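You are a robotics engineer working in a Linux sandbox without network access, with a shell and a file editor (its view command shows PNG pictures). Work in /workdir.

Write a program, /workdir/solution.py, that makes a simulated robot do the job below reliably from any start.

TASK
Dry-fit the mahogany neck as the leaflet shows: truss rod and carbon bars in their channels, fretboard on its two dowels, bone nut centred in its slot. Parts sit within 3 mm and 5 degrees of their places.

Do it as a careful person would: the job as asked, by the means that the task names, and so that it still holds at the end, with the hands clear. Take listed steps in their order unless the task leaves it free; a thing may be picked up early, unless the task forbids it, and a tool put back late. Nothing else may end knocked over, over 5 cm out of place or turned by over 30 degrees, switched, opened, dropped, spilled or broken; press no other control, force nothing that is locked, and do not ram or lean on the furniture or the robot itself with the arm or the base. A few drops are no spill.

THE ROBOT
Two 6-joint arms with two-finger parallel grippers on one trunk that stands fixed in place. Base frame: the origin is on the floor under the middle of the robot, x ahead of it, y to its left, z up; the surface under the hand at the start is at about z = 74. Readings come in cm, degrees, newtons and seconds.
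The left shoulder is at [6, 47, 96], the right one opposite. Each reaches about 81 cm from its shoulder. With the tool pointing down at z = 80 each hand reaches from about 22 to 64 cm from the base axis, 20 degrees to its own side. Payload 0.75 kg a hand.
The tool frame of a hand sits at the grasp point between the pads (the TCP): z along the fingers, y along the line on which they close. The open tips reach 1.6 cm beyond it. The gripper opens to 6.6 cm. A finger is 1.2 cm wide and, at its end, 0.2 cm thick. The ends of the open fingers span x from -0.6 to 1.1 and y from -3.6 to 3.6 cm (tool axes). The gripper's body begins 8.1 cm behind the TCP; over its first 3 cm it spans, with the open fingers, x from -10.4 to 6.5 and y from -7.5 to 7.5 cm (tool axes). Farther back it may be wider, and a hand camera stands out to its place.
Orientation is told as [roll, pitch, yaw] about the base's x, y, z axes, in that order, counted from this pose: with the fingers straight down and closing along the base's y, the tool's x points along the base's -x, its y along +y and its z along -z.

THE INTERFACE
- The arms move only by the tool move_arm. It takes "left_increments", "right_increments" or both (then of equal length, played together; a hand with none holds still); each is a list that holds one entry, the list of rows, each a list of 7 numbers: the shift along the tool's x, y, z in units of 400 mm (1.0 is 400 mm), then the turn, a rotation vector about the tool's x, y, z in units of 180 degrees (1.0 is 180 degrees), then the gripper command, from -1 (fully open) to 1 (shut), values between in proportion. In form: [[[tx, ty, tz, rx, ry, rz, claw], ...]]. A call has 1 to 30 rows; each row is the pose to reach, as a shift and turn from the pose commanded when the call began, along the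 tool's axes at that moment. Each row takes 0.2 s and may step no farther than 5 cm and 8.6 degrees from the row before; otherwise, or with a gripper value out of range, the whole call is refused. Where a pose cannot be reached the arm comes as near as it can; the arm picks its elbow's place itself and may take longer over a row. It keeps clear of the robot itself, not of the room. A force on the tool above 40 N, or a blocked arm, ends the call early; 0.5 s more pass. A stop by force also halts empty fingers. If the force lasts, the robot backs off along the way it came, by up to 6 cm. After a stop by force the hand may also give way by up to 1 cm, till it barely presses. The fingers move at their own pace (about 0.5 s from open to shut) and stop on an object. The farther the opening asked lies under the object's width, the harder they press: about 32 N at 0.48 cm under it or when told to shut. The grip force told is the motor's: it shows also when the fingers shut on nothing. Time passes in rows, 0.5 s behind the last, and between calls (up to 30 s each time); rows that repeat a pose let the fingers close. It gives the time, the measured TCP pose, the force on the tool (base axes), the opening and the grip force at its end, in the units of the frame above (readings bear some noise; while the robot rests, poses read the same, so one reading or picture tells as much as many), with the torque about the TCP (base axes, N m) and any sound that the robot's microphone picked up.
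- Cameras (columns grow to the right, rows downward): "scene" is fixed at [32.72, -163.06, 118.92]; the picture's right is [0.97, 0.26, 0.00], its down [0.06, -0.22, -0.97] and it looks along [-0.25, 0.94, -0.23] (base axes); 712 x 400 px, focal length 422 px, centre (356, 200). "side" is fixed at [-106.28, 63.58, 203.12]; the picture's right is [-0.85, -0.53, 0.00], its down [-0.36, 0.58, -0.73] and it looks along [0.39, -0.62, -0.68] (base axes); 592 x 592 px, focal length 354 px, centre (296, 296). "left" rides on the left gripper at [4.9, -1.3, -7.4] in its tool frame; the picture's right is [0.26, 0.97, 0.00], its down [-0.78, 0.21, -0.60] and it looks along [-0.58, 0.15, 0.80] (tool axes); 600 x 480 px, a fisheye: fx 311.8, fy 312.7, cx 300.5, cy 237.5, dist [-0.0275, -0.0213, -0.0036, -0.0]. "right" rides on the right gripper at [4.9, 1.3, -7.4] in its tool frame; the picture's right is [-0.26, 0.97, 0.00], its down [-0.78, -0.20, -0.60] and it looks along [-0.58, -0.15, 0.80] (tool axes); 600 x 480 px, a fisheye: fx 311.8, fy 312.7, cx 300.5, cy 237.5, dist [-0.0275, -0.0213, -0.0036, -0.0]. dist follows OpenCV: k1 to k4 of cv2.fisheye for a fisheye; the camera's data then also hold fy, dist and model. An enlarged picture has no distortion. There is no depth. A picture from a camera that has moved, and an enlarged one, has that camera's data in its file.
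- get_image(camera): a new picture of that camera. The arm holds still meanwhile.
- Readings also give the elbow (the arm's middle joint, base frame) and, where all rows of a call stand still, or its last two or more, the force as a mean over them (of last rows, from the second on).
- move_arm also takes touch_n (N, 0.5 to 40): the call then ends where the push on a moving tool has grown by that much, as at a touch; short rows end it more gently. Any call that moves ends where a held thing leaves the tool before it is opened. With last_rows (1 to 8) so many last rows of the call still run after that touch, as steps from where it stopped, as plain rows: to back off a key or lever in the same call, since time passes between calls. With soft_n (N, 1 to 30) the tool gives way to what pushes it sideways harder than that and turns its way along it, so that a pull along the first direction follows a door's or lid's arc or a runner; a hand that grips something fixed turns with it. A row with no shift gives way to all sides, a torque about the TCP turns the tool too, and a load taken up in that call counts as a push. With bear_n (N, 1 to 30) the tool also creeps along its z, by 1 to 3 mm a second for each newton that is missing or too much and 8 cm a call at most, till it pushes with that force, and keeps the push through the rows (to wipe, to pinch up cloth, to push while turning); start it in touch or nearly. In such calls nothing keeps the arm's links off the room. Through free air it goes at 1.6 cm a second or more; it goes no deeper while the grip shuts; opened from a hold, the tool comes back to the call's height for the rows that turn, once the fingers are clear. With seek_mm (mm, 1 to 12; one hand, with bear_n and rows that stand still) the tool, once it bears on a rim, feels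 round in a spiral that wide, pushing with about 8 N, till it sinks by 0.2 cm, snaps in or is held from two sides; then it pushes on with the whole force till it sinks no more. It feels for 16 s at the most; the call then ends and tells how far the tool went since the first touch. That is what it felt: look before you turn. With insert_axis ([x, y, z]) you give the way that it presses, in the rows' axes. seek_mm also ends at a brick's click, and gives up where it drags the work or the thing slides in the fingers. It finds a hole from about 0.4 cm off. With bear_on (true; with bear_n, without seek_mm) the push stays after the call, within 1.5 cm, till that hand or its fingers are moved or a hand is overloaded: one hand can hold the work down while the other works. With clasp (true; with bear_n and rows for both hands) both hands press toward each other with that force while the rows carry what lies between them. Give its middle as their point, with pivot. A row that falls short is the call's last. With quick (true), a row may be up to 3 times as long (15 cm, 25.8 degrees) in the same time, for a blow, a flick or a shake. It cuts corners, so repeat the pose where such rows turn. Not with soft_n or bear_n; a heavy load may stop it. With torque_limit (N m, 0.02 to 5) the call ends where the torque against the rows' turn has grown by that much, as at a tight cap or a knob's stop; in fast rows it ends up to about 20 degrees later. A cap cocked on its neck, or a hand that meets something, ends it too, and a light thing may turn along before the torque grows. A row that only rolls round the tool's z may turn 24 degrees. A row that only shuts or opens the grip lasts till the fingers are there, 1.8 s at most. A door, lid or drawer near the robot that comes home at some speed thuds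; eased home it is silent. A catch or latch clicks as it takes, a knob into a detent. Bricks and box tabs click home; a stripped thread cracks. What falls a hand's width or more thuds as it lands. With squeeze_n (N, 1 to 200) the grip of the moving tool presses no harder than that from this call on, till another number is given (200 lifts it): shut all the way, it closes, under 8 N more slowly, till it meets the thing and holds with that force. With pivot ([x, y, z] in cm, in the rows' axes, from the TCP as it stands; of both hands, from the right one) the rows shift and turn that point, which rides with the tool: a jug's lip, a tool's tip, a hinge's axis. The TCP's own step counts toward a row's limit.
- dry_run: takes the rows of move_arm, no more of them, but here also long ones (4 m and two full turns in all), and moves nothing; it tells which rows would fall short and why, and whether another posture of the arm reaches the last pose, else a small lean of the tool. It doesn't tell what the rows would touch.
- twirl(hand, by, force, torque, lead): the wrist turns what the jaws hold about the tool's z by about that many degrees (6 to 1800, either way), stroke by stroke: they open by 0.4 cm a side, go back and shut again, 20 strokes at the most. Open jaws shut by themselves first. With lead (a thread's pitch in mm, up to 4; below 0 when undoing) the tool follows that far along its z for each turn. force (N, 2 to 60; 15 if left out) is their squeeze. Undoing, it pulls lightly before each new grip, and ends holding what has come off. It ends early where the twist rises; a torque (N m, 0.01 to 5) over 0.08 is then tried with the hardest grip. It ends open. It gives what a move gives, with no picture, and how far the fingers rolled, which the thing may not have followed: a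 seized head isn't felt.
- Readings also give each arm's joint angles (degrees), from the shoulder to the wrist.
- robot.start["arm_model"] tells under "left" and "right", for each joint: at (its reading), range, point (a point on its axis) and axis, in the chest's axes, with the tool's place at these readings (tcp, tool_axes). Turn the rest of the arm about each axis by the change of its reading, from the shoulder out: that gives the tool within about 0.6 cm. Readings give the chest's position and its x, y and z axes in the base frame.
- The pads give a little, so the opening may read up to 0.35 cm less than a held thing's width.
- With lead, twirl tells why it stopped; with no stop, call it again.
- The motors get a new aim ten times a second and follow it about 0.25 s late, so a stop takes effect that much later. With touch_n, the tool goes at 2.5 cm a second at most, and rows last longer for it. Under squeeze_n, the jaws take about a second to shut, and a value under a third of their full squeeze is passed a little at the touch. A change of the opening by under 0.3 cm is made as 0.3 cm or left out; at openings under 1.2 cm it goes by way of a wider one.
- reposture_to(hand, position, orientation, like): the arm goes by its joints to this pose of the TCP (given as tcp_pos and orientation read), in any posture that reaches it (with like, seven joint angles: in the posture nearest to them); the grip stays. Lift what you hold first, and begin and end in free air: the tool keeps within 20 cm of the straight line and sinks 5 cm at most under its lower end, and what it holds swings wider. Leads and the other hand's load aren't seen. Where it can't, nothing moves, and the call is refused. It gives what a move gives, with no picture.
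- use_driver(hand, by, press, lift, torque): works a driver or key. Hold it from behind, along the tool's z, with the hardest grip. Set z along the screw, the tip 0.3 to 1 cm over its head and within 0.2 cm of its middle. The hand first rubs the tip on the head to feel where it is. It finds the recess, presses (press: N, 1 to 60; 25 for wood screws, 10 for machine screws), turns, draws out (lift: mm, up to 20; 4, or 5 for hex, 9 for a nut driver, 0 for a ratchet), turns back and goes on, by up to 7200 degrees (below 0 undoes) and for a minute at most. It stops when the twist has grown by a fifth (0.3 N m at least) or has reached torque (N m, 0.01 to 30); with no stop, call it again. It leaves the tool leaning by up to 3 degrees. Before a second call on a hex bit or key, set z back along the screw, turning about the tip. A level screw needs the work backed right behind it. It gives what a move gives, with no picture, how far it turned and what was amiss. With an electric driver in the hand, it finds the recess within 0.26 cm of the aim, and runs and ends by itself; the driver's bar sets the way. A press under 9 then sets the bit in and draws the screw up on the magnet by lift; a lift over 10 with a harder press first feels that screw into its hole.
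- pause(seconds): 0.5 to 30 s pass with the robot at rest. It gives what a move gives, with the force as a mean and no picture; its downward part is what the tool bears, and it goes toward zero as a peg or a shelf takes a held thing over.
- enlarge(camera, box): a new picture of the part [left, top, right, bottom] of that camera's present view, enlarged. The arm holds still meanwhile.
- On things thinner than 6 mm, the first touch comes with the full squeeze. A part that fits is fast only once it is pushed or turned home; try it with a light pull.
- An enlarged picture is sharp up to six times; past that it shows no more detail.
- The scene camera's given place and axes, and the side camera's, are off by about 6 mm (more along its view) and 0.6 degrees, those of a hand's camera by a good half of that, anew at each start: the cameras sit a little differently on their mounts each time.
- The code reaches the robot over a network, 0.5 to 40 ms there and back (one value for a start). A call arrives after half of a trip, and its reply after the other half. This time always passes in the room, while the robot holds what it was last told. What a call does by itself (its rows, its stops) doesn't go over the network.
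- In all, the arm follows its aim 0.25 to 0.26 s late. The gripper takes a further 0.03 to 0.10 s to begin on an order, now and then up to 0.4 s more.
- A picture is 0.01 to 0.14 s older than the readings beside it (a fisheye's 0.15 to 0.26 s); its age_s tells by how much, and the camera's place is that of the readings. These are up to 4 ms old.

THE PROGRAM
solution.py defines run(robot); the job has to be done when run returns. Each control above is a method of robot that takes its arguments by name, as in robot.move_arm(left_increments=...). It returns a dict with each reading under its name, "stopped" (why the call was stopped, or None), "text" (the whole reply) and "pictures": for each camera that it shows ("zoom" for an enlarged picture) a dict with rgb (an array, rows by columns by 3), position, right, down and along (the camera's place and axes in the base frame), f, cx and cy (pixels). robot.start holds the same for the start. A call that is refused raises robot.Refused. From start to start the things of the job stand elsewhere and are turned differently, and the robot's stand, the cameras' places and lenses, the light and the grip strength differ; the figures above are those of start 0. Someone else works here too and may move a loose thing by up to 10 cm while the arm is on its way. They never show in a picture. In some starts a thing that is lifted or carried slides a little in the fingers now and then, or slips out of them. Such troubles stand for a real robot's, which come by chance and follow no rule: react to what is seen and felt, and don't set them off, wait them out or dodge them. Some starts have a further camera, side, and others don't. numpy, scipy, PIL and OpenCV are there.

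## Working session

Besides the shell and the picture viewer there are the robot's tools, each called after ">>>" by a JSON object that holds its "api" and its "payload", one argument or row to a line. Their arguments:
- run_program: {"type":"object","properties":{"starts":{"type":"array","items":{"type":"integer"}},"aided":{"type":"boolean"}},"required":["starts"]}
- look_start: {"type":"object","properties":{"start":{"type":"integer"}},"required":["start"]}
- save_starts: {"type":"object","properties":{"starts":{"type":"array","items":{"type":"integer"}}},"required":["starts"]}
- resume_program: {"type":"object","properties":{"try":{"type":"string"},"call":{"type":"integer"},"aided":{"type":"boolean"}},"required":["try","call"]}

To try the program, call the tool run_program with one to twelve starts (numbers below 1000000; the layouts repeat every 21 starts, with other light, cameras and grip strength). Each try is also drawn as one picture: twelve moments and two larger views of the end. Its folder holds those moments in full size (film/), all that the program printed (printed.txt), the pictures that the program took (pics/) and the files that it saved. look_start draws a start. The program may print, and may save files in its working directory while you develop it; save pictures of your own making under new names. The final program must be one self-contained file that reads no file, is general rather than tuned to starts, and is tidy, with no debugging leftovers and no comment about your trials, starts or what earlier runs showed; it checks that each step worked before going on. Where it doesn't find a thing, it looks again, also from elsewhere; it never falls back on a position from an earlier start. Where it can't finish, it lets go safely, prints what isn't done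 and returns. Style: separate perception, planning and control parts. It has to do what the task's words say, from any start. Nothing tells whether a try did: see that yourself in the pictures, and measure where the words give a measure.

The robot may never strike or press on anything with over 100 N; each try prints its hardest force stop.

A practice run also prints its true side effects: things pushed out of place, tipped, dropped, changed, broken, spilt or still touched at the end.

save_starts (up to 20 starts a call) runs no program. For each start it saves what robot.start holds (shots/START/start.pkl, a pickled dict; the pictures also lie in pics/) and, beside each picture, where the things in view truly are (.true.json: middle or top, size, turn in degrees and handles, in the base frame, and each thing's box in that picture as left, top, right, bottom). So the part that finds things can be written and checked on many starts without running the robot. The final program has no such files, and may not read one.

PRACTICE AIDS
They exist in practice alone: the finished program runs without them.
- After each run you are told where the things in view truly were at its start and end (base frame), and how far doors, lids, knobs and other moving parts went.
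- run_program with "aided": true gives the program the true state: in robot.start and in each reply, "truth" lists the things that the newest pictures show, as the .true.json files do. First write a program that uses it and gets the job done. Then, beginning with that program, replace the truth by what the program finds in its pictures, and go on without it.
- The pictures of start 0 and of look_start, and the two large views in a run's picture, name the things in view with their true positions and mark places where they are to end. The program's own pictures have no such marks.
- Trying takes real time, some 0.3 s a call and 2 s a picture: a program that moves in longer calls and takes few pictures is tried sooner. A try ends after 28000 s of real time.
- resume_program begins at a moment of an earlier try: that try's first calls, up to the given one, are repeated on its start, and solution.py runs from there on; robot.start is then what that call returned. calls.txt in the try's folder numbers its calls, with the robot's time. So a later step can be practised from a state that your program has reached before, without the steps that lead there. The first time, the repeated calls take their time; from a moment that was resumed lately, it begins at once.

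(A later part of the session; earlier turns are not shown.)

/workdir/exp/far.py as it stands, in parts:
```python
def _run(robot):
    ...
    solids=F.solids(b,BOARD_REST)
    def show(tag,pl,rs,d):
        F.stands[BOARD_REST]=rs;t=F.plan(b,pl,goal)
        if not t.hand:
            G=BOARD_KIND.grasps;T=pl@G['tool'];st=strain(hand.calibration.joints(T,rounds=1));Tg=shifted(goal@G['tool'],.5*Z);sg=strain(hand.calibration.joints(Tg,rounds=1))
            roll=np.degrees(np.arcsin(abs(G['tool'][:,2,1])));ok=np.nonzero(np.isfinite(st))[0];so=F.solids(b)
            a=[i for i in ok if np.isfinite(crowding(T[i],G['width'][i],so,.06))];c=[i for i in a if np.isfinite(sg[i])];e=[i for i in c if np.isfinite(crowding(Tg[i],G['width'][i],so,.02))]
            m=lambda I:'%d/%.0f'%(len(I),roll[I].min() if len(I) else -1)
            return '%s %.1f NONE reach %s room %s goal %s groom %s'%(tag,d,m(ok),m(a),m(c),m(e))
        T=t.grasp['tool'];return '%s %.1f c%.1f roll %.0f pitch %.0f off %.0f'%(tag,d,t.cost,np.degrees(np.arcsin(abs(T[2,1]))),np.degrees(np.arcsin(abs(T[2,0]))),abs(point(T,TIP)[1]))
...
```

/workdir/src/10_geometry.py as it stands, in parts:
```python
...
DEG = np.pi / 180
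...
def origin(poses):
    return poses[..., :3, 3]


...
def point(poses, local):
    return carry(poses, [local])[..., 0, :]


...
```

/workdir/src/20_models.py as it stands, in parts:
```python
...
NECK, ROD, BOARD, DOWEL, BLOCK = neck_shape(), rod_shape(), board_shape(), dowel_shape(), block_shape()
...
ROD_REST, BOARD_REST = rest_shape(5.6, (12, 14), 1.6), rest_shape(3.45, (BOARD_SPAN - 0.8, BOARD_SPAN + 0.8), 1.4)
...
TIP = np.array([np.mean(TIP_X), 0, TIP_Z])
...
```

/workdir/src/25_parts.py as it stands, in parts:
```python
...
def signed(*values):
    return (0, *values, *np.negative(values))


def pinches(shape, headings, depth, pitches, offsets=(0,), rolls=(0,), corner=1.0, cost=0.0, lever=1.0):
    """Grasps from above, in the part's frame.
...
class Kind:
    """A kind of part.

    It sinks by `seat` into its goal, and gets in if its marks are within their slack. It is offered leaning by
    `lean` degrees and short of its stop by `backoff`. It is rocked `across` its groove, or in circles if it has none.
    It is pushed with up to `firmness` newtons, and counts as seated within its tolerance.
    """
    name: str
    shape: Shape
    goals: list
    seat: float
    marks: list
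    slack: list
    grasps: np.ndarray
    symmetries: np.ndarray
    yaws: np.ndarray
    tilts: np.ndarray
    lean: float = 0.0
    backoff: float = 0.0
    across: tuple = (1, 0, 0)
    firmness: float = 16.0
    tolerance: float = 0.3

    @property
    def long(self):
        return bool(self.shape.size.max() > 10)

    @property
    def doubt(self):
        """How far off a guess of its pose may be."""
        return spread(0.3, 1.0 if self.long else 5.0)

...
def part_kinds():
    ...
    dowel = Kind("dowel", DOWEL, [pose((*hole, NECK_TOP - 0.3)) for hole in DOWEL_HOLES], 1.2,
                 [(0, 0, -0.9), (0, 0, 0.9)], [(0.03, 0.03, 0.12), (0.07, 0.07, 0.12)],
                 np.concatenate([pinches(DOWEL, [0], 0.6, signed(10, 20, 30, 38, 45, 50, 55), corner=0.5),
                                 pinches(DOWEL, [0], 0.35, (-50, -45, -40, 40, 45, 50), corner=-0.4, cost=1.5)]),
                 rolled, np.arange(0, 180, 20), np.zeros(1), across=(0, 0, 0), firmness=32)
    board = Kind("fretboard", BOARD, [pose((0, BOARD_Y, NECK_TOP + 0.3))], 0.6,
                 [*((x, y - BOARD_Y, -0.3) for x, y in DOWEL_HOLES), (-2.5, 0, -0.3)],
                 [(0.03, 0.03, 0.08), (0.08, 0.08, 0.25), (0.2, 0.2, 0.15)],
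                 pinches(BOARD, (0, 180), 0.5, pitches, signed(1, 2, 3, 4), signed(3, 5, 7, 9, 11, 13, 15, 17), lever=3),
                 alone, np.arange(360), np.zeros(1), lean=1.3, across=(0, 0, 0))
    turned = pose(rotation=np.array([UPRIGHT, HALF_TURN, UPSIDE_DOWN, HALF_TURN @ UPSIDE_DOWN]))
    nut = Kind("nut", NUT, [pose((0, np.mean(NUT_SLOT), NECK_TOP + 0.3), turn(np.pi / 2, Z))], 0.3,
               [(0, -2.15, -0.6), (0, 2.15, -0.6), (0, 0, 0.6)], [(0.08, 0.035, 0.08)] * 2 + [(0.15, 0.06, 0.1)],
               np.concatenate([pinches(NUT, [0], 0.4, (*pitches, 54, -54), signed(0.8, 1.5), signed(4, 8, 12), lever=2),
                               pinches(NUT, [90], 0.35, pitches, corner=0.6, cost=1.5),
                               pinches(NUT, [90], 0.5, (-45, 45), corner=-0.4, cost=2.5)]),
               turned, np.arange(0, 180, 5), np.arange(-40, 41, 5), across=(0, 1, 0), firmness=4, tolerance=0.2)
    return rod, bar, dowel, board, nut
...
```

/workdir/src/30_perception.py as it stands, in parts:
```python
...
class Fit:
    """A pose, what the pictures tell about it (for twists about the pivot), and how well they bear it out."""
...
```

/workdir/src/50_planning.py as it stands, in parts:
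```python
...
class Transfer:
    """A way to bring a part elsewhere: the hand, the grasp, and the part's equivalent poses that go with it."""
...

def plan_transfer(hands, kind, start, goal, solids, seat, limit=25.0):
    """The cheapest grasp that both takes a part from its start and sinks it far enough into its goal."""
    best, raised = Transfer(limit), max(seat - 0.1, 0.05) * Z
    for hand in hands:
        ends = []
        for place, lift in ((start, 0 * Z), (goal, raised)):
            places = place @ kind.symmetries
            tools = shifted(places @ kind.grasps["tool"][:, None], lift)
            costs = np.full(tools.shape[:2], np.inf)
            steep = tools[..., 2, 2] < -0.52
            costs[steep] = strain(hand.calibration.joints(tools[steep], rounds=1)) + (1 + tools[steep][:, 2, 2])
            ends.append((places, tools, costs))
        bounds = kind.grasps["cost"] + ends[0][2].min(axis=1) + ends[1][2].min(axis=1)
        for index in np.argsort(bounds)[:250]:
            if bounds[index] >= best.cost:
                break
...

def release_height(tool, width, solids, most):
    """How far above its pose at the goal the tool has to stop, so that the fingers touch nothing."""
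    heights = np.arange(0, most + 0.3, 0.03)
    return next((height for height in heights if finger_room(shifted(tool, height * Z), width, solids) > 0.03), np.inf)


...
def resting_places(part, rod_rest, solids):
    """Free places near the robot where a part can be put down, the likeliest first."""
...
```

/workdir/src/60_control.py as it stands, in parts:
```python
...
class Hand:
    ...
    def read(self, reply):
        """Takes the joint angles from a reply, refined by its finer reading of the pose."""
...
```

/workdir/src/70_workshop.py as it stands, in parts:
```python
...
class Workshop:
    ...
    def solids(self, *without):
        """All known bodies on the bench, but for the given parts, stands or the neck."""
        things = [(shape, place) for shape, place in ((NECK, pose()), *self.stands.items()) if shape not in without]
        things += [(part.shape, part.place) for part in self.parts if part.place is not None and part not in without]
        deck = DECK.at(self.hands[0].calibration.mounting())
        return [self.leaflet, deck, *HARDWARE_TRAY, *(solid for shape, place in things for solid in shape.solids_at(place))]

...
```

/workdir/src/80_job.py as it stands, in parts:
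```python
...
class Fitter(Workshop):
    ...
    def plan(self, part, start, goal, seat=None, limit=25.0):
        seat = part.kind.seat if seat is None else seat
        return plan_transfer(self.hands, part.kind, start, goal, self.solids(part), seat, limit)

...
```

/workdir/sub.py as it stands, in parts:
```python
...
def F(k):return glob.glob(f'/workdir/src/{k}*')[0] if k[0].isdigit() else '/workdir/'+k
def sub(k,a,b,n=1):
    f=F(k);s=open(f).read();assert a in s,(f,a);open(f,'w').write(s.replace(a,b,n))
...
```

```bash
cd /workdir; cat src/70_workshop.py
```

```text
# ======================================================================================================
# The workshop: both hands, what is known of the bench, and how that knowledge is got
# ======================================================================================================
class Workshop:
    """The two hands and what is known of the things on the bench."""
    SURVEY = (((0, 24), (0, 0)), ((-17, 27), (-11, 6)), ((-16, 8), (-12, -4)), ((-13, 18), (10, 0)),
              ((-10, -4), (0, -3)), ((9, 4), (-2, -4)), ((10, 26), (0, 8)), ((10, 16), (-14, 0)))

    def __init__(self, robot):
        self.hands = [Hand(robot, "right"), Hand(robot, "left")]
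        self.hands[0].partner, self.hands[1].partner = self.hands[::-1]
        self.parts = [Part(kind) for kind in KINDS for _ in kind.goals]
        self.leaflet = leaflet_solid(np.array([(15, -35, 0), (15, 35, 0)]))
        self.stands = {}
        self.surveys = 0

    def solids(self, *without):
        """All known bodies on the bench, but for the given parts, stands or the neck."""
        things = [(shape, place) for shape, place in ((NECK, pose()), *self.stands.items()) if shape not in without]
        things += [(part.shape, part.place) for part in self.parts if part.place is not None and part not in without]
        deck = DECK.at(self.hands[0].calibration.mounting())
        return [self.leaflet, deck, *HARDWARE_TRAY, *(solid for shape, place in things for solid in shape.solids_at(place))]

    def screens(self, kind, part=None):
        """All that may hide a part. A long one that lies flush in its channel still shows its upper edges."""
        return self.solids(NECK, part) + [solid.grown(-0.13 * kind.long) for solid in NECK.solids]

    def park(self, hand):
        """Takes an empty hand up and back to its own side."""
        home, route = home_posture(hand), None
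        if hand.calibration.tools and norm(hand.q - home) > 5 * DEG:
            hand.rise(max(0.1, 9 - origin(hand.tool)[2]))
            route = plan_route(hand, hand.calibration.tool(home), self.solids(), hand.partner)
        hand.follow(joint_steps(hand.q, home) if route is None else route)
        hand.grip(FULL_OPENING)

    def go(self, hand, *goals):
        """Moves a hand to the first of the tool poses that it can get to; if need be, free hands make way first."""
        for idle in (None, *(free for free in (hand.partner, hand) if not free.busy)):
            if idle:
                self.park(idle)
            routes = (plan_route(hand, goal, self.solids(hand.held), hand.partner) for goal in goals)
            route = next((route for route in routes if route is not None), None)
            if route is not None:
                return hand.follow(route)
        self.note("noway", hand, goals)
        raise Trouble(f"there is no way for the {hand.side} hand")

    def look(self, hand, spots=()):
        """Takes a wide picture and enlargements of (spot, radius), and finds the hand's true pose from the neck.

        The last fit leaves out the jig's cross edges, since the neck has some play along it.
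        """
        other = hand.partner
        arm = gripper_solids(other.tool, other.opening)
        wide = hand.picture()
        wide.screens = arm
        views = [wide] + [hand.zoom(wide, np.array(spot, float), radius) for spot, radius in spots
                          if wide.shows(spot + np.array([0 * Z, X, -X, Y, -Y]) * radius / 3, 25).sum() > 1]
        for view in views:
            view.screens = [solid.grown(0.06) for solid in self.solids(NECK)] + arm
            view.fingers += [finger.at(inverse(view.place) @ other.tool) for finger in finger_solids(other.opening)]
        tool, doubt = hand.calibration.tool(wide.q), hand.calibration.doubt(wide.q)
        error = np.sqrt(np.trace(doubt[:3, :3]) + np.trace(doubt[3:, 3:]) * wide.eye[2] ** 2)
        fit = fit_shape(views, NECK, pose(), 4 * doubt, narrowing(0.3), origin(tool))
        if error > 0.45 or fit.quality < 0.6:
            guess = search_neck(wide, pose(), 2 + min(2 * error, 4), np.arange(-4, 4.1, 1), (-3, 0, 3), 0.15)
            second = fit_shape(views, NECK, guess, 4 * doubt + np.diag(spread(0.5, 1) ** 2), narrowing(0.5), origin(tool))
            fit = max(fit, second, key=lambda fit: fit.quality)
        self.note("look", hand, views, fit, error)
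        correction = pose()
        if fit.quality > 0.55 and fit.count > 120:
            fit = fit_shape(views, BARE_NECK, fit.place, spread(0.15, 0.3), narrowing(0.15), origin(tool))
            correction, doubt = inverse(fit.place), np.linalg.inv(fit.information / 12 + np.linalg.inv(doubt))
            hand.calibration.learn(wide.q, correction @ tool, np.linalg.inv(fit.information + np.diag(spread(3, 6) ** -2)))
        for view in views:
            view.place, view.doubt, view.screens = correction @ view.place, repivoted(doubt, -origin(tool)), arm
        return views

    def note(self, *what):
        pass

    def calibrate_camera(self, hand):
        """Finds the camera's true place on the hand from the fingertips in its picture."""
        wide = hand.picture()
        tips = [hand.zoom(wide, point(hand.tool, (0.3, y, 1.0)), 1.7) for y in (-3.3, 3.3)]
        for view in tips:
            view.place, view.fingers = pose(), []
        shape = Shape([], fingertip_edges(hand.opening), fuzz=0.001)
        for shift in sorted(itertools.product(signed(1), signed(1), signed(0.7, 1.4, 2.1)), key=norm):
            guess = shifted(inverse(hand.told_mount), np.multiply(shift, (0.45, 0.45, 1)))
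            fit = fit_shape(tips, shape, guess, spread((0.4, 0.4, 0.8), 0.4), narrowing(0.6), 0 * Z)
            if fit.support > 0.85:
                hand.mount = inverse(fit.place)
                self.note("mount", twist_between(hand.told_mount, hand.mount, origin(hand.mount)), shift, fit.support)
                return True
        return False

    def sight_neck(self, hand, guesses, shift, closely):
        """Starts the hand's calibration afresh from a search for the neck; returns the fit."""
        wide, fits = hand.picture(), []
        fitted = [solid.grown(0.1) for part in self.parts if part.goal is not None for solid in part.shape.solids_at(part.goal)]
        shape = Shape(NECK.solids + fitted, NECK.edges, fuzz=NECK.fuzz)
        for guess in guesses:
            guess = search_neck(wide, guess, shift, np.arange(-15, 15.1, 1.5), (-3, 0, 3), 0.3)
            guess = search_neck(wide, guess, 3, np.arange(-2, 2.1, 0.5), (-2, -1, 0, 1, 2), 0.15)
            fits.append(fit_shape([wide], shape, guess, spread(1.5, 3), narrowing(0.6), wide.eye))
            if fits[-1].quality > 0.75:
                break
        fit = max(fits, key=lambda fit: fit.support + fit.quality)
        if closely:
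            spots = [point(fit.place, (0, y, NECK_TOP)) for y in ((13, 26) if self.end_of(hand) > 0 else (-29, -22))]
            views = [wide] + [hand.zoom(wide, spot, 7) for spot in spots]
            fit = fit_shape(views, shape, fit.place, spread(1.5, 3), narrowing(0.6), wide.eye)
        self.note("first", hand, [wide], fit)
        if fit.support > 0.55 and fit.count > 100:
            neck = inverse(hand.calibration.mounting()) @ fit.place
            seen = inverse(fit.place) @ hand.calibration.tool(wide.q)
            level = pose((*origin(neck)[:2], 74), turn(np.arctan2(neck[1, 0], neck[0, 0]), Z))
            hand.calibration = Calibration(hand.linkage, inverse(level))
            hand.calibration.learn(wide.q, seen, np.diag(spread(0.2, 0.4) ** 2))
        return fit

    def find_neck(self, hand):
        """Ties the hand's camera to its fingertips, and the arm to the neck."""
        side = np.sign(hand.linkage.shoulder[1])
        for x, y, lean in ((40, 16, 14), (44, 24, 20), (36, 8, 6), (40, 32, 12), (46, 12, 22), (30, 20, 0)):
            hand.calibration = Calibration(hand.linkage, pose())
            tool = pose((x, side * y - 8, 98), turn(np.pi - lean * DEG, Y))
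            hand.follow(joint_steps(hand.q, hand.linkage.inverse(tool)))
            hand.rest()
            if not self.calibrate_camera(hand):
                continue
            self.sight_neck(hand, [pose((53, -10, 74), turn(heading, Z)) for heading in (0, np.pi)], 24, False)
            if not hand.calibration.tools:
                continue
            self.view_from(hand, self.landmark(hand), 28 * Z)
            fit = self.sight_neck(hand, [pose()], 12, True)
            if fit.quality > 0.65 and fit.cross_count > 25:
                return
        hand.calibration = Calibration(hand.linkage, pose())
        raise Trouble("the neck was not found")

    def knows_neck(self, hand):
        """Tells whether the neck is where the hand's calibration has it."""
        if not hand.calibration.tools:
            return False
        self.view_from(hand, self.landmark(hand), 28 * Z)
        wide = hand.picture()
        wide.screens = [solid.grown(0.06) for solid in self.solids(NECK)]
        fit = fit_shape([wide], NECK, pose(), spread(0.4, 0.6), narrowing(0.5), wide.eye)
        self.note("first", hand, [wide], fit)
        return fit.quality > 0.6 and norm(point(fit.place, self.landmark(hand)) - self.landmark(hand)) < 0.4

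    def landmark(self, hand):
        return np.array([-2, 21 * self.end_of(hand) - 3, NECK_TOP])

    def end_of(self, hand):
        """+1 for the hand at the neck's head, -1 for the one at its heel."""
        return np.sign(hand.linkage.shoulder[1] * hand.calibration.base[1, 1])

    def nearer_hand(self, spot):
        return min(self.hands, key=lambda hand: norm(point(hand.calibration.mounting(), hand.linkage.shoulder) - spot))

    def view_from(self, hand, spot, offset):
        """Brings the hand's camera near to a place beside a spot, and turns it to the spot."""
        other = hand.partner
        options = viewpoints(hand, spot, self.solids(), other, [other.q])
        options.sort(key=lambda option: option[2] + norm(option[0] - spot - offset) / 3)
        hand.grip(FULL_OPENING)
        self.go(hand, *(tool for _, tool, _ in options[:5]))
        hand.rest()

    def survey(self):
        """Pictures of the whole bench, each place from several sides, and from other sides at each call."""
        views, swing = [], turn(self.surveys * 100 * DEG, Z)
        self.surveys += 1
        for hand in self.hands:
            self.park(hand.partner)
            if not self.knows_neck(hand):
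                self.find_neck(hand)
            mirror = (1, self.end_of(hand), 1)
            for place, offset in self.SURVEY:
                spot = np.array([*place, 0.0]) * mirror
                self.view_from(hand, spot, swing @ (*offset, 27) * mirror)
                views += self.look(hand, [(spot + 6 * Y, 11), (spot - 6 * Y, 11)])
        return views

    def take_stock(self):
        """Finds the stands and every part that is not seated."""
        views = self.survey()
        loose = [part for part in self.parts if part.goal is None]
        for view in views:
            view.screens = NECK.solids[:3]
        chart = Chart(views)
        self.leaflet = chart.leaflet() or self.leaflet
        chart.erase(self.leaflet)
        for shape, yaws in ((BLOCK, np.arange(0, 90, 3)), (ROD_REST, np.arange(-90, 90, 2))):
            for score, place in chart.search(shape, yaws, [0], 4, [])[:1]:
                lift = place[2, 3] + shape.corners[:, 2].min()
                if score > 0.55 and lift < 0.35:
                    place = shifted(place, -lift * Z)
                    self.stands[shape] = fit_shape(near_views(views, shape, place), shape, place,
                                                   spread((0.5, 0.5, 0.01), (0.01, 0.01, 3)), narrowing(0.6)).place
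        earlier = {part: part.place for part in loose}
        for part in loose:
            part.place = None
        for kind in (BOARD_KIND, ROD_KIND, BAR_KIND, NUT_KIND, DOWEL_KIND):
            if kind is NUT_KIND:
                sticks = [carry(part.place, np.outer((-0.5, 0.5), part.shape.size * Y)) for part in self.parts
                          if part.kind in (ROD_KIND, BAR_KIND) and part.place is not None]
                for view in views:
                    view.screens = NECK.solids[:3]
                chart = Chart(views, sticks)
                chart.erase(self.leaflet)
            for part in (part for part in loose if part.kind is kind):
                part.place = self.identify(kind, chart, views, earlier[part])
                self.note("found", part)
                if kind is BOARD_KIND and BOARD_REST not in self.stands and part.place is not None:
                    self.stands[BOARD_REST] = pose(origin(part.place) * (1, 1, 0), levelled(part.place))

    def identify(self, kind, chart, views, earlier):
        """The pose of one more part of a kind, or None."""
        for view in views:
            view.screens = self.screens(kind)
        for goal in kind.goals if kind is BAR_KIND else ():
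            if clearance(origin(goal), self.solids(NECK)) > 0.1 and lies_flush(views, goal, 0.6):
                return goal
        solids = self.solids() + [underpinned(part.shape.solids_at(part.place)[0]) for part in self.parts
                                  if kind is DOWEL_KIND and part.kind is BOARD_KIND and part.place is not None]
        found = chart.search(kind.shape, kind.yaws, kind.tilts, 20 if kind.long else 40, solids)
        guesses = [place for score, place in found[:4 if kind.long else 10] if score > 0.15]
        guesses += [place @ pose(slide * Y) for place in guesses[:kind.long] for slide in (-1.2, -0.6, 0.6, 1.2)]
        if earlier is not None:
            guesses += [earlier, *(goal for goal in kind.goals if norm(origin(goal) - origin(earlier)) < 2.5)]
        candidates = []
        for guess in guesses:
            fit = fit_shape(near_views(views, kind.shape, guess), kind.shape, guess, kind.doubt, narrowing(0.4))
            others = self.solids(NECK)
            if clearance(origin(fit.place), others) > 0.1 and clearance(carry(fit.place, kind.shape.wires), others) > -0.38:
                candidates.append((fit.quality * min(1, fit.count / 30) + chart.score(kind.shape, fit.place), fit))
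        for merit, fit in sorted(candidates, key=lambda entry: -entry[0])[:3]:
            self.note("candidate", kind, merit, fit)
            if not kind.long and merit > 0.5:
                fit = self.inspect(kind, fit.place)
            if fit.quality > 0.6 and merit > (0.9 if kind.long else 0.5):
                return fit.place
        return None

    def inspect(self, kind, place):
        """Fits a small part to close pictures from two sides."""
        hand = self.nearer_hand(origin(place))
        self.park(hand.partner)
        views = []
        for offset in ((-14, 0, 20), (0, 16 * self.end_of(hand), 19)):
            self.view_from(hand, origin(place), np.array(offset))
            views += self.look(hand, [(origin(place), 4)])
        for view in views:
            view.screens = self.solids()
        fit = fit_shape(views, kind.shape, place, 2 * kind.doubt, narrowing(0.7))
        self.note("inspect", hand, views, fit, kind)
        return fit if fit.count > 30 else Fit(place, fit.information)

    def side_views(self, part, place):
        """Low views across both ends of a long part."""
        views = []
        for hand in self.hands:
            hand.busy = False
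        for spot in carry(place, np.outer((-0.35, 0.35), part.shape.size * Y)):
            hand = self.nearer_hand(spot)
            way = (point(hand.calibration.mounting(), hand.linkage.shoulder) - spot) * X
            self.view_from(hand, spot, 18 * unit(way) + 12 * Z)
            views += self.look(hand, [(spot, 5)])
        for view in views:
            view.screens = view.screens + self.screens(part.kind, part)
        self.note("side", views, place)
        return views

    def pictures_of(self, worker, part, marks, slack, to_grip):
        """Fresh views of a part, the other hand's from two sides and the worker's own.

        For a part that is to be gripped, they are placed by the worker's hand rather than by the neck.
        """
        kind, observer, looks = part.kind, worker.partner, []
        spots = [(spot, 3.5) for spot in carry(part.place, marks[:2 if kind.long else 1])]
        observer.grip(FULL_OPENING)
        for tools in best_viewpoints(observer, worker, kind.shape, part.place, marks, slack, self.solids(part)):
            with suppress(Trouble):
                self.go(observer, *tools)
                observer.rest()
                looks += [(worker.q, view) for view in self.look(observer, spots)]
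        views = self.look(worker, spots + [(point(worker.tool, TIP), 3.5)] * kind.long)
        for then, view in looks:
            if worker.held is part:
                view.place = worker.tool @ inverse(worker.calibration.tool(then)) @ view.place
            view.doubt = view.doubt + to_grip * views[0].doubt
        for view in views if to_grip else ():
            view.place, view.doubt = worker.calibration.tool(view.q) @ worker.mount, np.zeros((6, 6))
        views += [view for _, view in looks]
        for view in views:
            view.screens = view.screens + self.screens(kind, part)
        return views

    def measure(self, worker, part, marks, slack, doubt, pivot, others=(), to_grip=False):
        """Fits a part to fresh pictures: where it is thought to be, at the other poses, and where it may have slid to."""
        kind, held = part.kind, worker.held is part
        views = self.pictures_of(worker, part, marks, slack, to_grip)
        if held:
            part.place = worker.tool @ part.hold
        fit = max((fit_shape(views, kind.shape, place, doubt, narrowing(0.5), pivot) for place in (part.place, *others)),
                  key=lambda fit: fit.merit)
        needed = fit.merit + 0.25 * abs(fit.merit) + 5
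        for twist in kind.slips if held and fit.quality < 0.7 else ():
            slid = fit_shape(views, kind.shape, worker.tool @ twisted(part.hold, twist, TIP), doubt, narrowing(0.5), pivot)
            if slid.merit > max(needed, fit.merit):
                fit = slid
            if fit.quality > 0.85:
                break
        self.note("measure", worker, views, fit, part)
        if fit.quality < 0.5 or fit.count < 15:
            raise Trouble(f"the {kind.name} is not where it should be")
        part.place = fit.place
        if held:
            part.hold = inverse(worker.tool) @ part.place
```

```bash
cd /workdir; export OPENBLAS_NUM_THREADS=1; cat sub.py; sed -n '/^def fit_shape/,/^$/p;/^def near_views/,/^$/p' src/30_perception.py
```

```text
import glob
def F(k):return glob.glob(f'/workdir/src/{k}*')[0] if k[0].isdigit() else '/workdir/'+k
def sub(k,a,b,n=1):
    f=F(k);s=open(f).read();assert a in s,(f,a);open(f,'w').write(s.replace(a,b,n))
def cut(k,a,b,new):
    "replace from marker a up to (not including) marker b; b=None -> end"
    f=F(k);s=open(f).read();i=s.index(a);j=len(s) if b is None else s.index(b,i+1);open(f,'w').write(s[:i]+new+s[j:])
def add(k,new):open(F(k),'a').write(new)
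def fit_shape(views, shape, guess, doubt, reaches, pivot=None):
    """Moves a shape from its guessed pose onto the pictures' edges, searching ever nearer.

def near_views(views, shape, place, count=12):
    """The views that show a shape most sharply."""
    points = carry(place, shape.wires[::max(1, len(shape.wires) // 40)])
    worth = [view.shows(points).mean() * view.focal / norm(view.eye - origin(place)) for view in views]
    return [views[i] for i in np.argsort(worth)[::-1][:count] if worth[i] > 0]
```

```bash
cd /workdir; sed -n '/^class Fit\b/,/^def near_views/p' src/30_perception.py | head -120
```

```text
class Fit:
    """A pose, what the pictures tell about it (for twists about the pivot), and how well they bear it out."""
    place: np.ndarray
    information: np.ndarray
    support: float = 0.0
    count: int = 0
    cross_support: float = 0.0
    cross_count: int = 0

    @property
    def quality(self):
        """The share of edges that fit, lowered where the few edges across the shape's length do not."""
        return min(self.support, (self.cross_support * self.cross_count + 4) / (self.cross_count + 4) + 0.25)

    @property
    def merit(self):
        """Ranks fits to the same pictures: edges that fit count for it, the others against it."""
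        return (self.support - 0.3) * self.count + 4 * (self.cross_support - 0.15) * self.cross_count


def fit_shape(views, shape, guess, doubt, reaches, pivot=None):
    """Moves a shape from its guessed pose onto the pictures' edges, searching ever nearer.

    The doubt is the guess's six standard deviations or its covariance. Each view may have its own small
    errors: a twist, and an outline too wide or too narrow.
    """
    pivot = origin(guess) if pivot is None else pivot
    least = np.diag(spread(shape.fuzz * (0.3 + abs(guess[0, 3]) / 10), 0.001) ** 2)
    prior = block_diag(np.diag(doubt ** -2.0) if doubt.ndim == 1 else np.linalg.inv(doubt),
                       *(block_diag(np.linalg.inv(repivoted(view.doubt, pivot) + least), shape.fuzz ** -2) for view in views))
    place, errors = guess, np.zeros((len(views), 7))
    for reach in reaches:
        groups = [match_edges(view, shape, twisted(place, error[:6], pivot), reach) for view, error in zip(views, errors)]
        matches = Matches(*(np.concatenate(column) for column in zip(*(vars(group).values() for group in groups))))
        if len(matches.points) == 0:
            return Fit(guess, np.zeros((6, 6)))
        by_error = block_diag(*(np.column_stack([group.slopes(place, pivot), -np.ones(len(group.points))]) for group in groups))
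        noise, cross = np.hypot(0.4 * matches.pixel, 0.012), matches.crosswise
        share = np.minimum(0.5, 40 / np.where(cross, cross.sum(), (~cross).sum()))
        for shrink in (0.6, 0.4, 0.25, 0.2):
            misses = matches.misses(place) + by_error @ errors.ravel()
            weights = matches.found * share / (np.maximum(noise, reach * shrink) ** 2 + misses ** 2)
            slopes = np.hstack([matches.slopes(place, pivot), by_error])
            information = slopes.T @ (weights[:, None] * slopes) + prior
            pull = slopes.T @ (weights * misses) + prior @ np.r_[twist_between(guess, place, pivot), errors.ravel()]
            step = -np.linalg.solve(information, pull)
            place, errors = twisted(place, step[:6], pivot), errors + step[6:].reshape(-1, 7)
    close = matches.found & (abs(matches.misses(place) + by_error @ errors.ravel()) < 3 * noise)
    return Fit(place, np.linalg.inv(np.linalg.inv(information)[:6, :6]) - prior[:6, :6], close.mean(), len(close),
               close[cross].sum() / max(cross.sum(), 1), cross.sum())


def narrowing(reach):
    """Search widths that shrink from the given one."""
    return [*np.geomspace(reach, 0.06, int(np.log(reach / 0.06) / 0.5) + 2), 0.06]


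def plane_grid(xs, ys, z, cell):
    x, y = np.meshgrid(np.arange(*xs, cell), np.arange(*ys, cell), indexing="ij")
    return np.stack([x, y, np.full_like(x, z)], axis=-1)


def search_neck(view, guess, shift, yaws, pitches, cell):
    """Correlates the neck's edges with a picture laid flat; returns the neck's pose as that view has it."""
    eye, camera = point(inverse(guess), view.eye), view.place
    view.place = inverse(guess) @ camera
    edges = NECK.edges[NECK.edges["spacing"] >= cell]
    facing = dot(edges["faces"], (edges["point"] - eye)[:, None]) < 0
    edges = edges[(facing[:, 0] != facing[:, 1]) & ~NECK.solids[1].hides(eye, edges["point"], -0.04)]
    flat = eye + (edges["point"] - eye) * ((NECK_TOP - eye[2]) / (edges["point"][:, 2:] - eye[2]))
    low, high = flat.min(axis=0)[:2] - cell, flat.max(axis=0)[:2] + cell
    template = np.zeros((*np.ceil((high - low) / cell).astype(int), 2), np.float32)
    np.add.at(template, tuple(np.round((flat[:, :2] - low) / cell).astype(int).T),
              unit(edges["inward"][:, :2]) * (1, 3) * np.sign(edges["contrast"][:, :1]))
    grid = plane_grid((low[0] - shift, high[0] + shift), (low[1] - shift, high[1] + shift), NECK_TOP, cell)
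    clear = finger_free(view).astype(np.float32)
    start, best = view.place, (-np.inf, None)
    for yaw, pitch in itertools.product(yaws, pitches):
        view.place = twisted(start, (0, 0, 0, pitch * DEG, 0, yaw * DEG), eye)
        pixels = view.pixels(grid).astype(np.float32)
        light = cv2.GaussianBlur(log_colour(view.colours(pixels)) @ np.float32(LIGHT), (0, 0), 1.2)
        slope = np.stack(np.gradient(light), axis=-1)
        slope *= (cv2.remap(clear, pixels, None, cv2.INTER_NEAREST) / (norm(slope) + 0.03))[..., None]
        _, score, _, corner = cv2.minMaxLoc(cv2.matchTemplate(slope, template, cv2.TM_CCORR))
        if score > best[0]:
            best = score, shifted(view.place, (shift - corner[1] * cell, shift - corner[0] * cell, 0))
    view.place = camera
    return camera @ inverse(best[1])


def finger_free(view):
    """A mask of the picture that is 0 on the hand's own fingers and at the dark rim of the lens."""
    dark = (cv2.GaussianBlur(view.picture["rgb"], (0, 0), 1.5).max(axis=2) < 80).astype(np.uint8)
    disc = cv2.getStructuringElement(cv2.MORPH_ELLIPSE, (19, 19))
    large = cv2.dilate(cv2.morphologyEx(dark, cv2.MORPH_OPEN, disc), disc) & dark
    return 1 - cv2.dilate(large, np.ones((9, 9), np.uint8))


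def ramp(values, low, high):
    return np.clip((values - low) / (high - low), 0, 1)


def on_bench(points, margin):
    return (points[..., 0] > BENCH_X[0] + margin) & (points[..., 1] < BENCH_Y[1] - margin)


def colour_classes(view):
    """How black, azure, white and brown each pixel is, judged against the bench's wood; None if that is not seen.

    Black is what is much darker than its near surroundings, which holds in shade and in glare alike.
    """
    bench = plane_grid((BENCH_X[0] + 1, 16), (BENCH_Y[0] + 1, BENCH_Y[1] - 1), 0, 0.7).reshape(-1, 3)
    bench = bench[view.shows(bench)]
    if len(bench) < 60:
        return None
    wood = np.median(log_colour(view.colours(view.pixels(bench)[None]))[0], axis=0)
    colour = log_colour(cv2.GaussianBlur(view.picture["rgb"].astype(np.float32), (0, 0), 0.7)) - np.float32(wood)
    light, cool = colour[..., 0], colour[..., 2] - colour[..., 0]
    dip = cv2.morphologyEx(light, cv2.MORPH_BLACKHAT, np.ones((int(0.03 * view.focal) * 2 + 1,) * 2))
    neutral = ramp(cool, 0.95, 0.75)
```

```bash
cd /workdir; export OPENBLAS_NUM_THREADS=1; for s in 50 51 55 61; do grep -E "plan fretb" runs/036_start$s/out.txt | cut -c1-150; done
python3 - <<'E'
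from sub import *
sub('30','''    pivot = origin(guess) if pivot is None else pivot
    least''','''    if not views:
        return Fit(guess, np.zeros((6, 6)))
    pivot = origin(guess) if pivot is None else pivot
    least''')
sub('25','''    tolerance: float = 0.3
''','''    tolerance: float = 0.3
    rough_grasps: tuple = ()
''')
sub('25','''    It is pushed with up to `firmness` newtons, and counts as seated within its tolerance.
''','''    It is pushed with up to `firmness` newtons, and counts as seated within its tolerance. Its rough grasps are good
    for moving it, but not for seating it.
''')
sub('25','''signed(1, 2, 3, 4), signed(3, 5, 7, 9, 11, 13, 15, 17), lever=3),
                 alone, np.arange(360), np.zeros(1), lean=1.3, across=(0, 0, 0))''','''signed(1, 2, 3), signed(3, 5), lever=2.5),
                 alone, np.arange(360), np.zeros(1), lean=1.3, across=(0, 0, 0),
                 rough_grasps=[pinches(BOARD, (0, 180), min(1.3, 1.7 - 6 * np.sin(roll * DEG)), signed(10, 20, 30),
                                       signed(4, 7, 10, 17) if roll < 9 else signed(3, 6, 9), (roll, -roll), lever=12)
                               for roll in (1, 4, 6, 8, 10, 11.5, 13)])''')
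sub('50','''    best, raised = Transfer(limit), max(seat - 0.1, 0.05) * Z
''','''    best, raised = Transfer(limit), max(seat - 0.1, 0.05) * Z
    grasps = kind.grasps if seat else np.concatenate([kind.grasps, *kind.rough_grasps])
''')
s=open(F('50')).read();i=s.index('def plan_transfer');j=s.index('def release_height')
body=s[i:j];k=body.index('    for hand in hands')
open(F('50'),'w').write(s[:i]+body[:k]+body[k:].replace('kind.grasps','grasps')+s[j:])
s=open('exp/far.py').read()
i=s.index('    def show');j=s.index('    o=[]')
s=s[:i]+'''    def show(tag,pl,rs,d):
        F.stands[BOARD_REST]=rs;b0=b.place;b.place=pl;t0=time.time();c=F.plan(b,pl,goal).cost;t=Transfer()
        for place in resting_places(b,F.stands[ROD_REST],F.solids(b)):
            t=F.plan(b,pl,place,0);c2=F.plan(b,place,goal).cost;break
        b.place=b0
        if not t.hand:return '%s %.1f dir %.1f NONE'%(tag,d,c)
        T=t.grasp['tool'];return '%s %.1f dir %.1f c%.1f+%.1f r%.0f p%.0f o%.0f %ds'%(tag,d,c,t.cost,c2,np.degrees(np.arcsin(abs(T[2,1]))),np.degrees(np.arcsin(abs(T[2,0]))),abs(point(T,TIP)[1]),time.time()-t0)
'''+s[j:].replace('o=[]',"o=[show('as is',b.place,rest,0)]")
open('exp/far.py','w').write(s)
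E
for s in 1 2 4 5 6 7 16 17 8; do timeout 200 python3 mock.py $s exp/far.py 2>&1 | tail -1 | cut -c1-260; done
```

```text
[179 c626 1145s] plan fretboard right cost 2.0 tip [-0.01 -0.56 -0.08] z [0.05 0.5 -0.86] y [1 0 0.05] q [20 66 40 27 60 102] [15 41 88 38 48 73] to (
[189 c680 1256s] plan fretboard right cost 2.1 tip [-0.01 -0.56 -0.08] z [0.05 0.5 -0.86] y [1 0 0.05] q [21 67 39 26 60 109] [15 41 89 37 46 80] to (
[184 c649 1238s] plan fretboard right cost 0.8 tip [0 0.47 -0.03] z [0 0.34 -0.94] y [1 0 0] q [31 61 48 19 64 115] [35 36 94 24 42 109] to (0.00 -8.5
[206 c709 1306s] plan fretboard right cost 1.9 tip [-0.01 -0.56 -0.08] z [0.05 0.5 -0.86] y [1 0 0.05] q [19 66 41 28 60 107] [20 44 83 38 48 86] to (
1 left as is 0.0 dir inf c4.8+1.1 r8 p20 o17 0s | rake 3.8 dir inf c3.0+1.1 r1 p20 o17 0s | pull 3.5 dir inf c2.9+1.1 r1 p20 o17 0s | +rake 1.6 dir 4.2 c2.3+1.1 r1 p30 o7 0s
2 right as is 0.0 dir inf c3.5+0.4 r8 p20 o10 0s | rake 2.1 dir 4.0 c3.2+0.4 r8 p30 o0 0s | pull 1.1 dir inf c2.8+0.4 r6 p20 o7 0s | +rake 1.0 dir 4.0 c3.2+0.4 r8 p30 o0 0s
4 right as is 0.0 dir inf NONE | rake 3.8 dir inf NONE | pull 7.6 dir inf c3.0+0.5 r6 p30 o10 0s | +rake 0.5 dir inf c2.8+0.5 r4 p30 o10 0s
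5 right as is 0.0 dir inf NONE | rake 3.3 dir inf c2.8+0.4 r6 p20 o7 0s | pull 2.7 dir inf c2.9+0.4 r6 p20 o10 0s | +rake 0.6 dir inf c2.8+0.4 r6 p20 o7 0s
6 right as is 0.0 dir inf c4.6+1.1 r6 p30 o17 0s | rake 2.7 dir inf NONE | pull 2.1 dir inf c3.7+1.1 r6 p30 o10 0s | +rake 0.6 dir inf NONE
7 right as is 0.0 dir inf NONE | rake 3.8 dir inf NONE | pull 4.1 dir inf NONE | +rake 1.5 dir inf NONE
16 right as is 0.0 dir inf c4.9+0.3 r13 p19 o9 0s | rake 3.5 dir 4.4 c4.1+0.3 r5 p30 o3 0s | pull 1.6 dir inf c3.4+0.3 r8 p20 o10 0s | +rake 1.9 dir 4.4 c4.1+0.3 r5 p30 o3 0s
17 right as is 0.0 dir inf NONE | rake 3.4 dir inf c4.0+0.3 r10 p29 o3 0s | pull 2.7 dir inf c3.5+0.3 r8 p20 o10 0s | +rake 0.7 dir inf c4.0+0.3 r10 p29 o3 0s
8 right as is 0.0 dir inf c3.0+0.2 r6 p20 o10 0s | rake 3.6 dir 2.0 c1.9+0.2 r3 p30 o1 0s | pull 3.6 dir 2.0 c1.4+0.2 r1 p20 o7 0s | +rake 0.0 dir 2.0 c1.4+0.2 r1 p20 o7 0s
```

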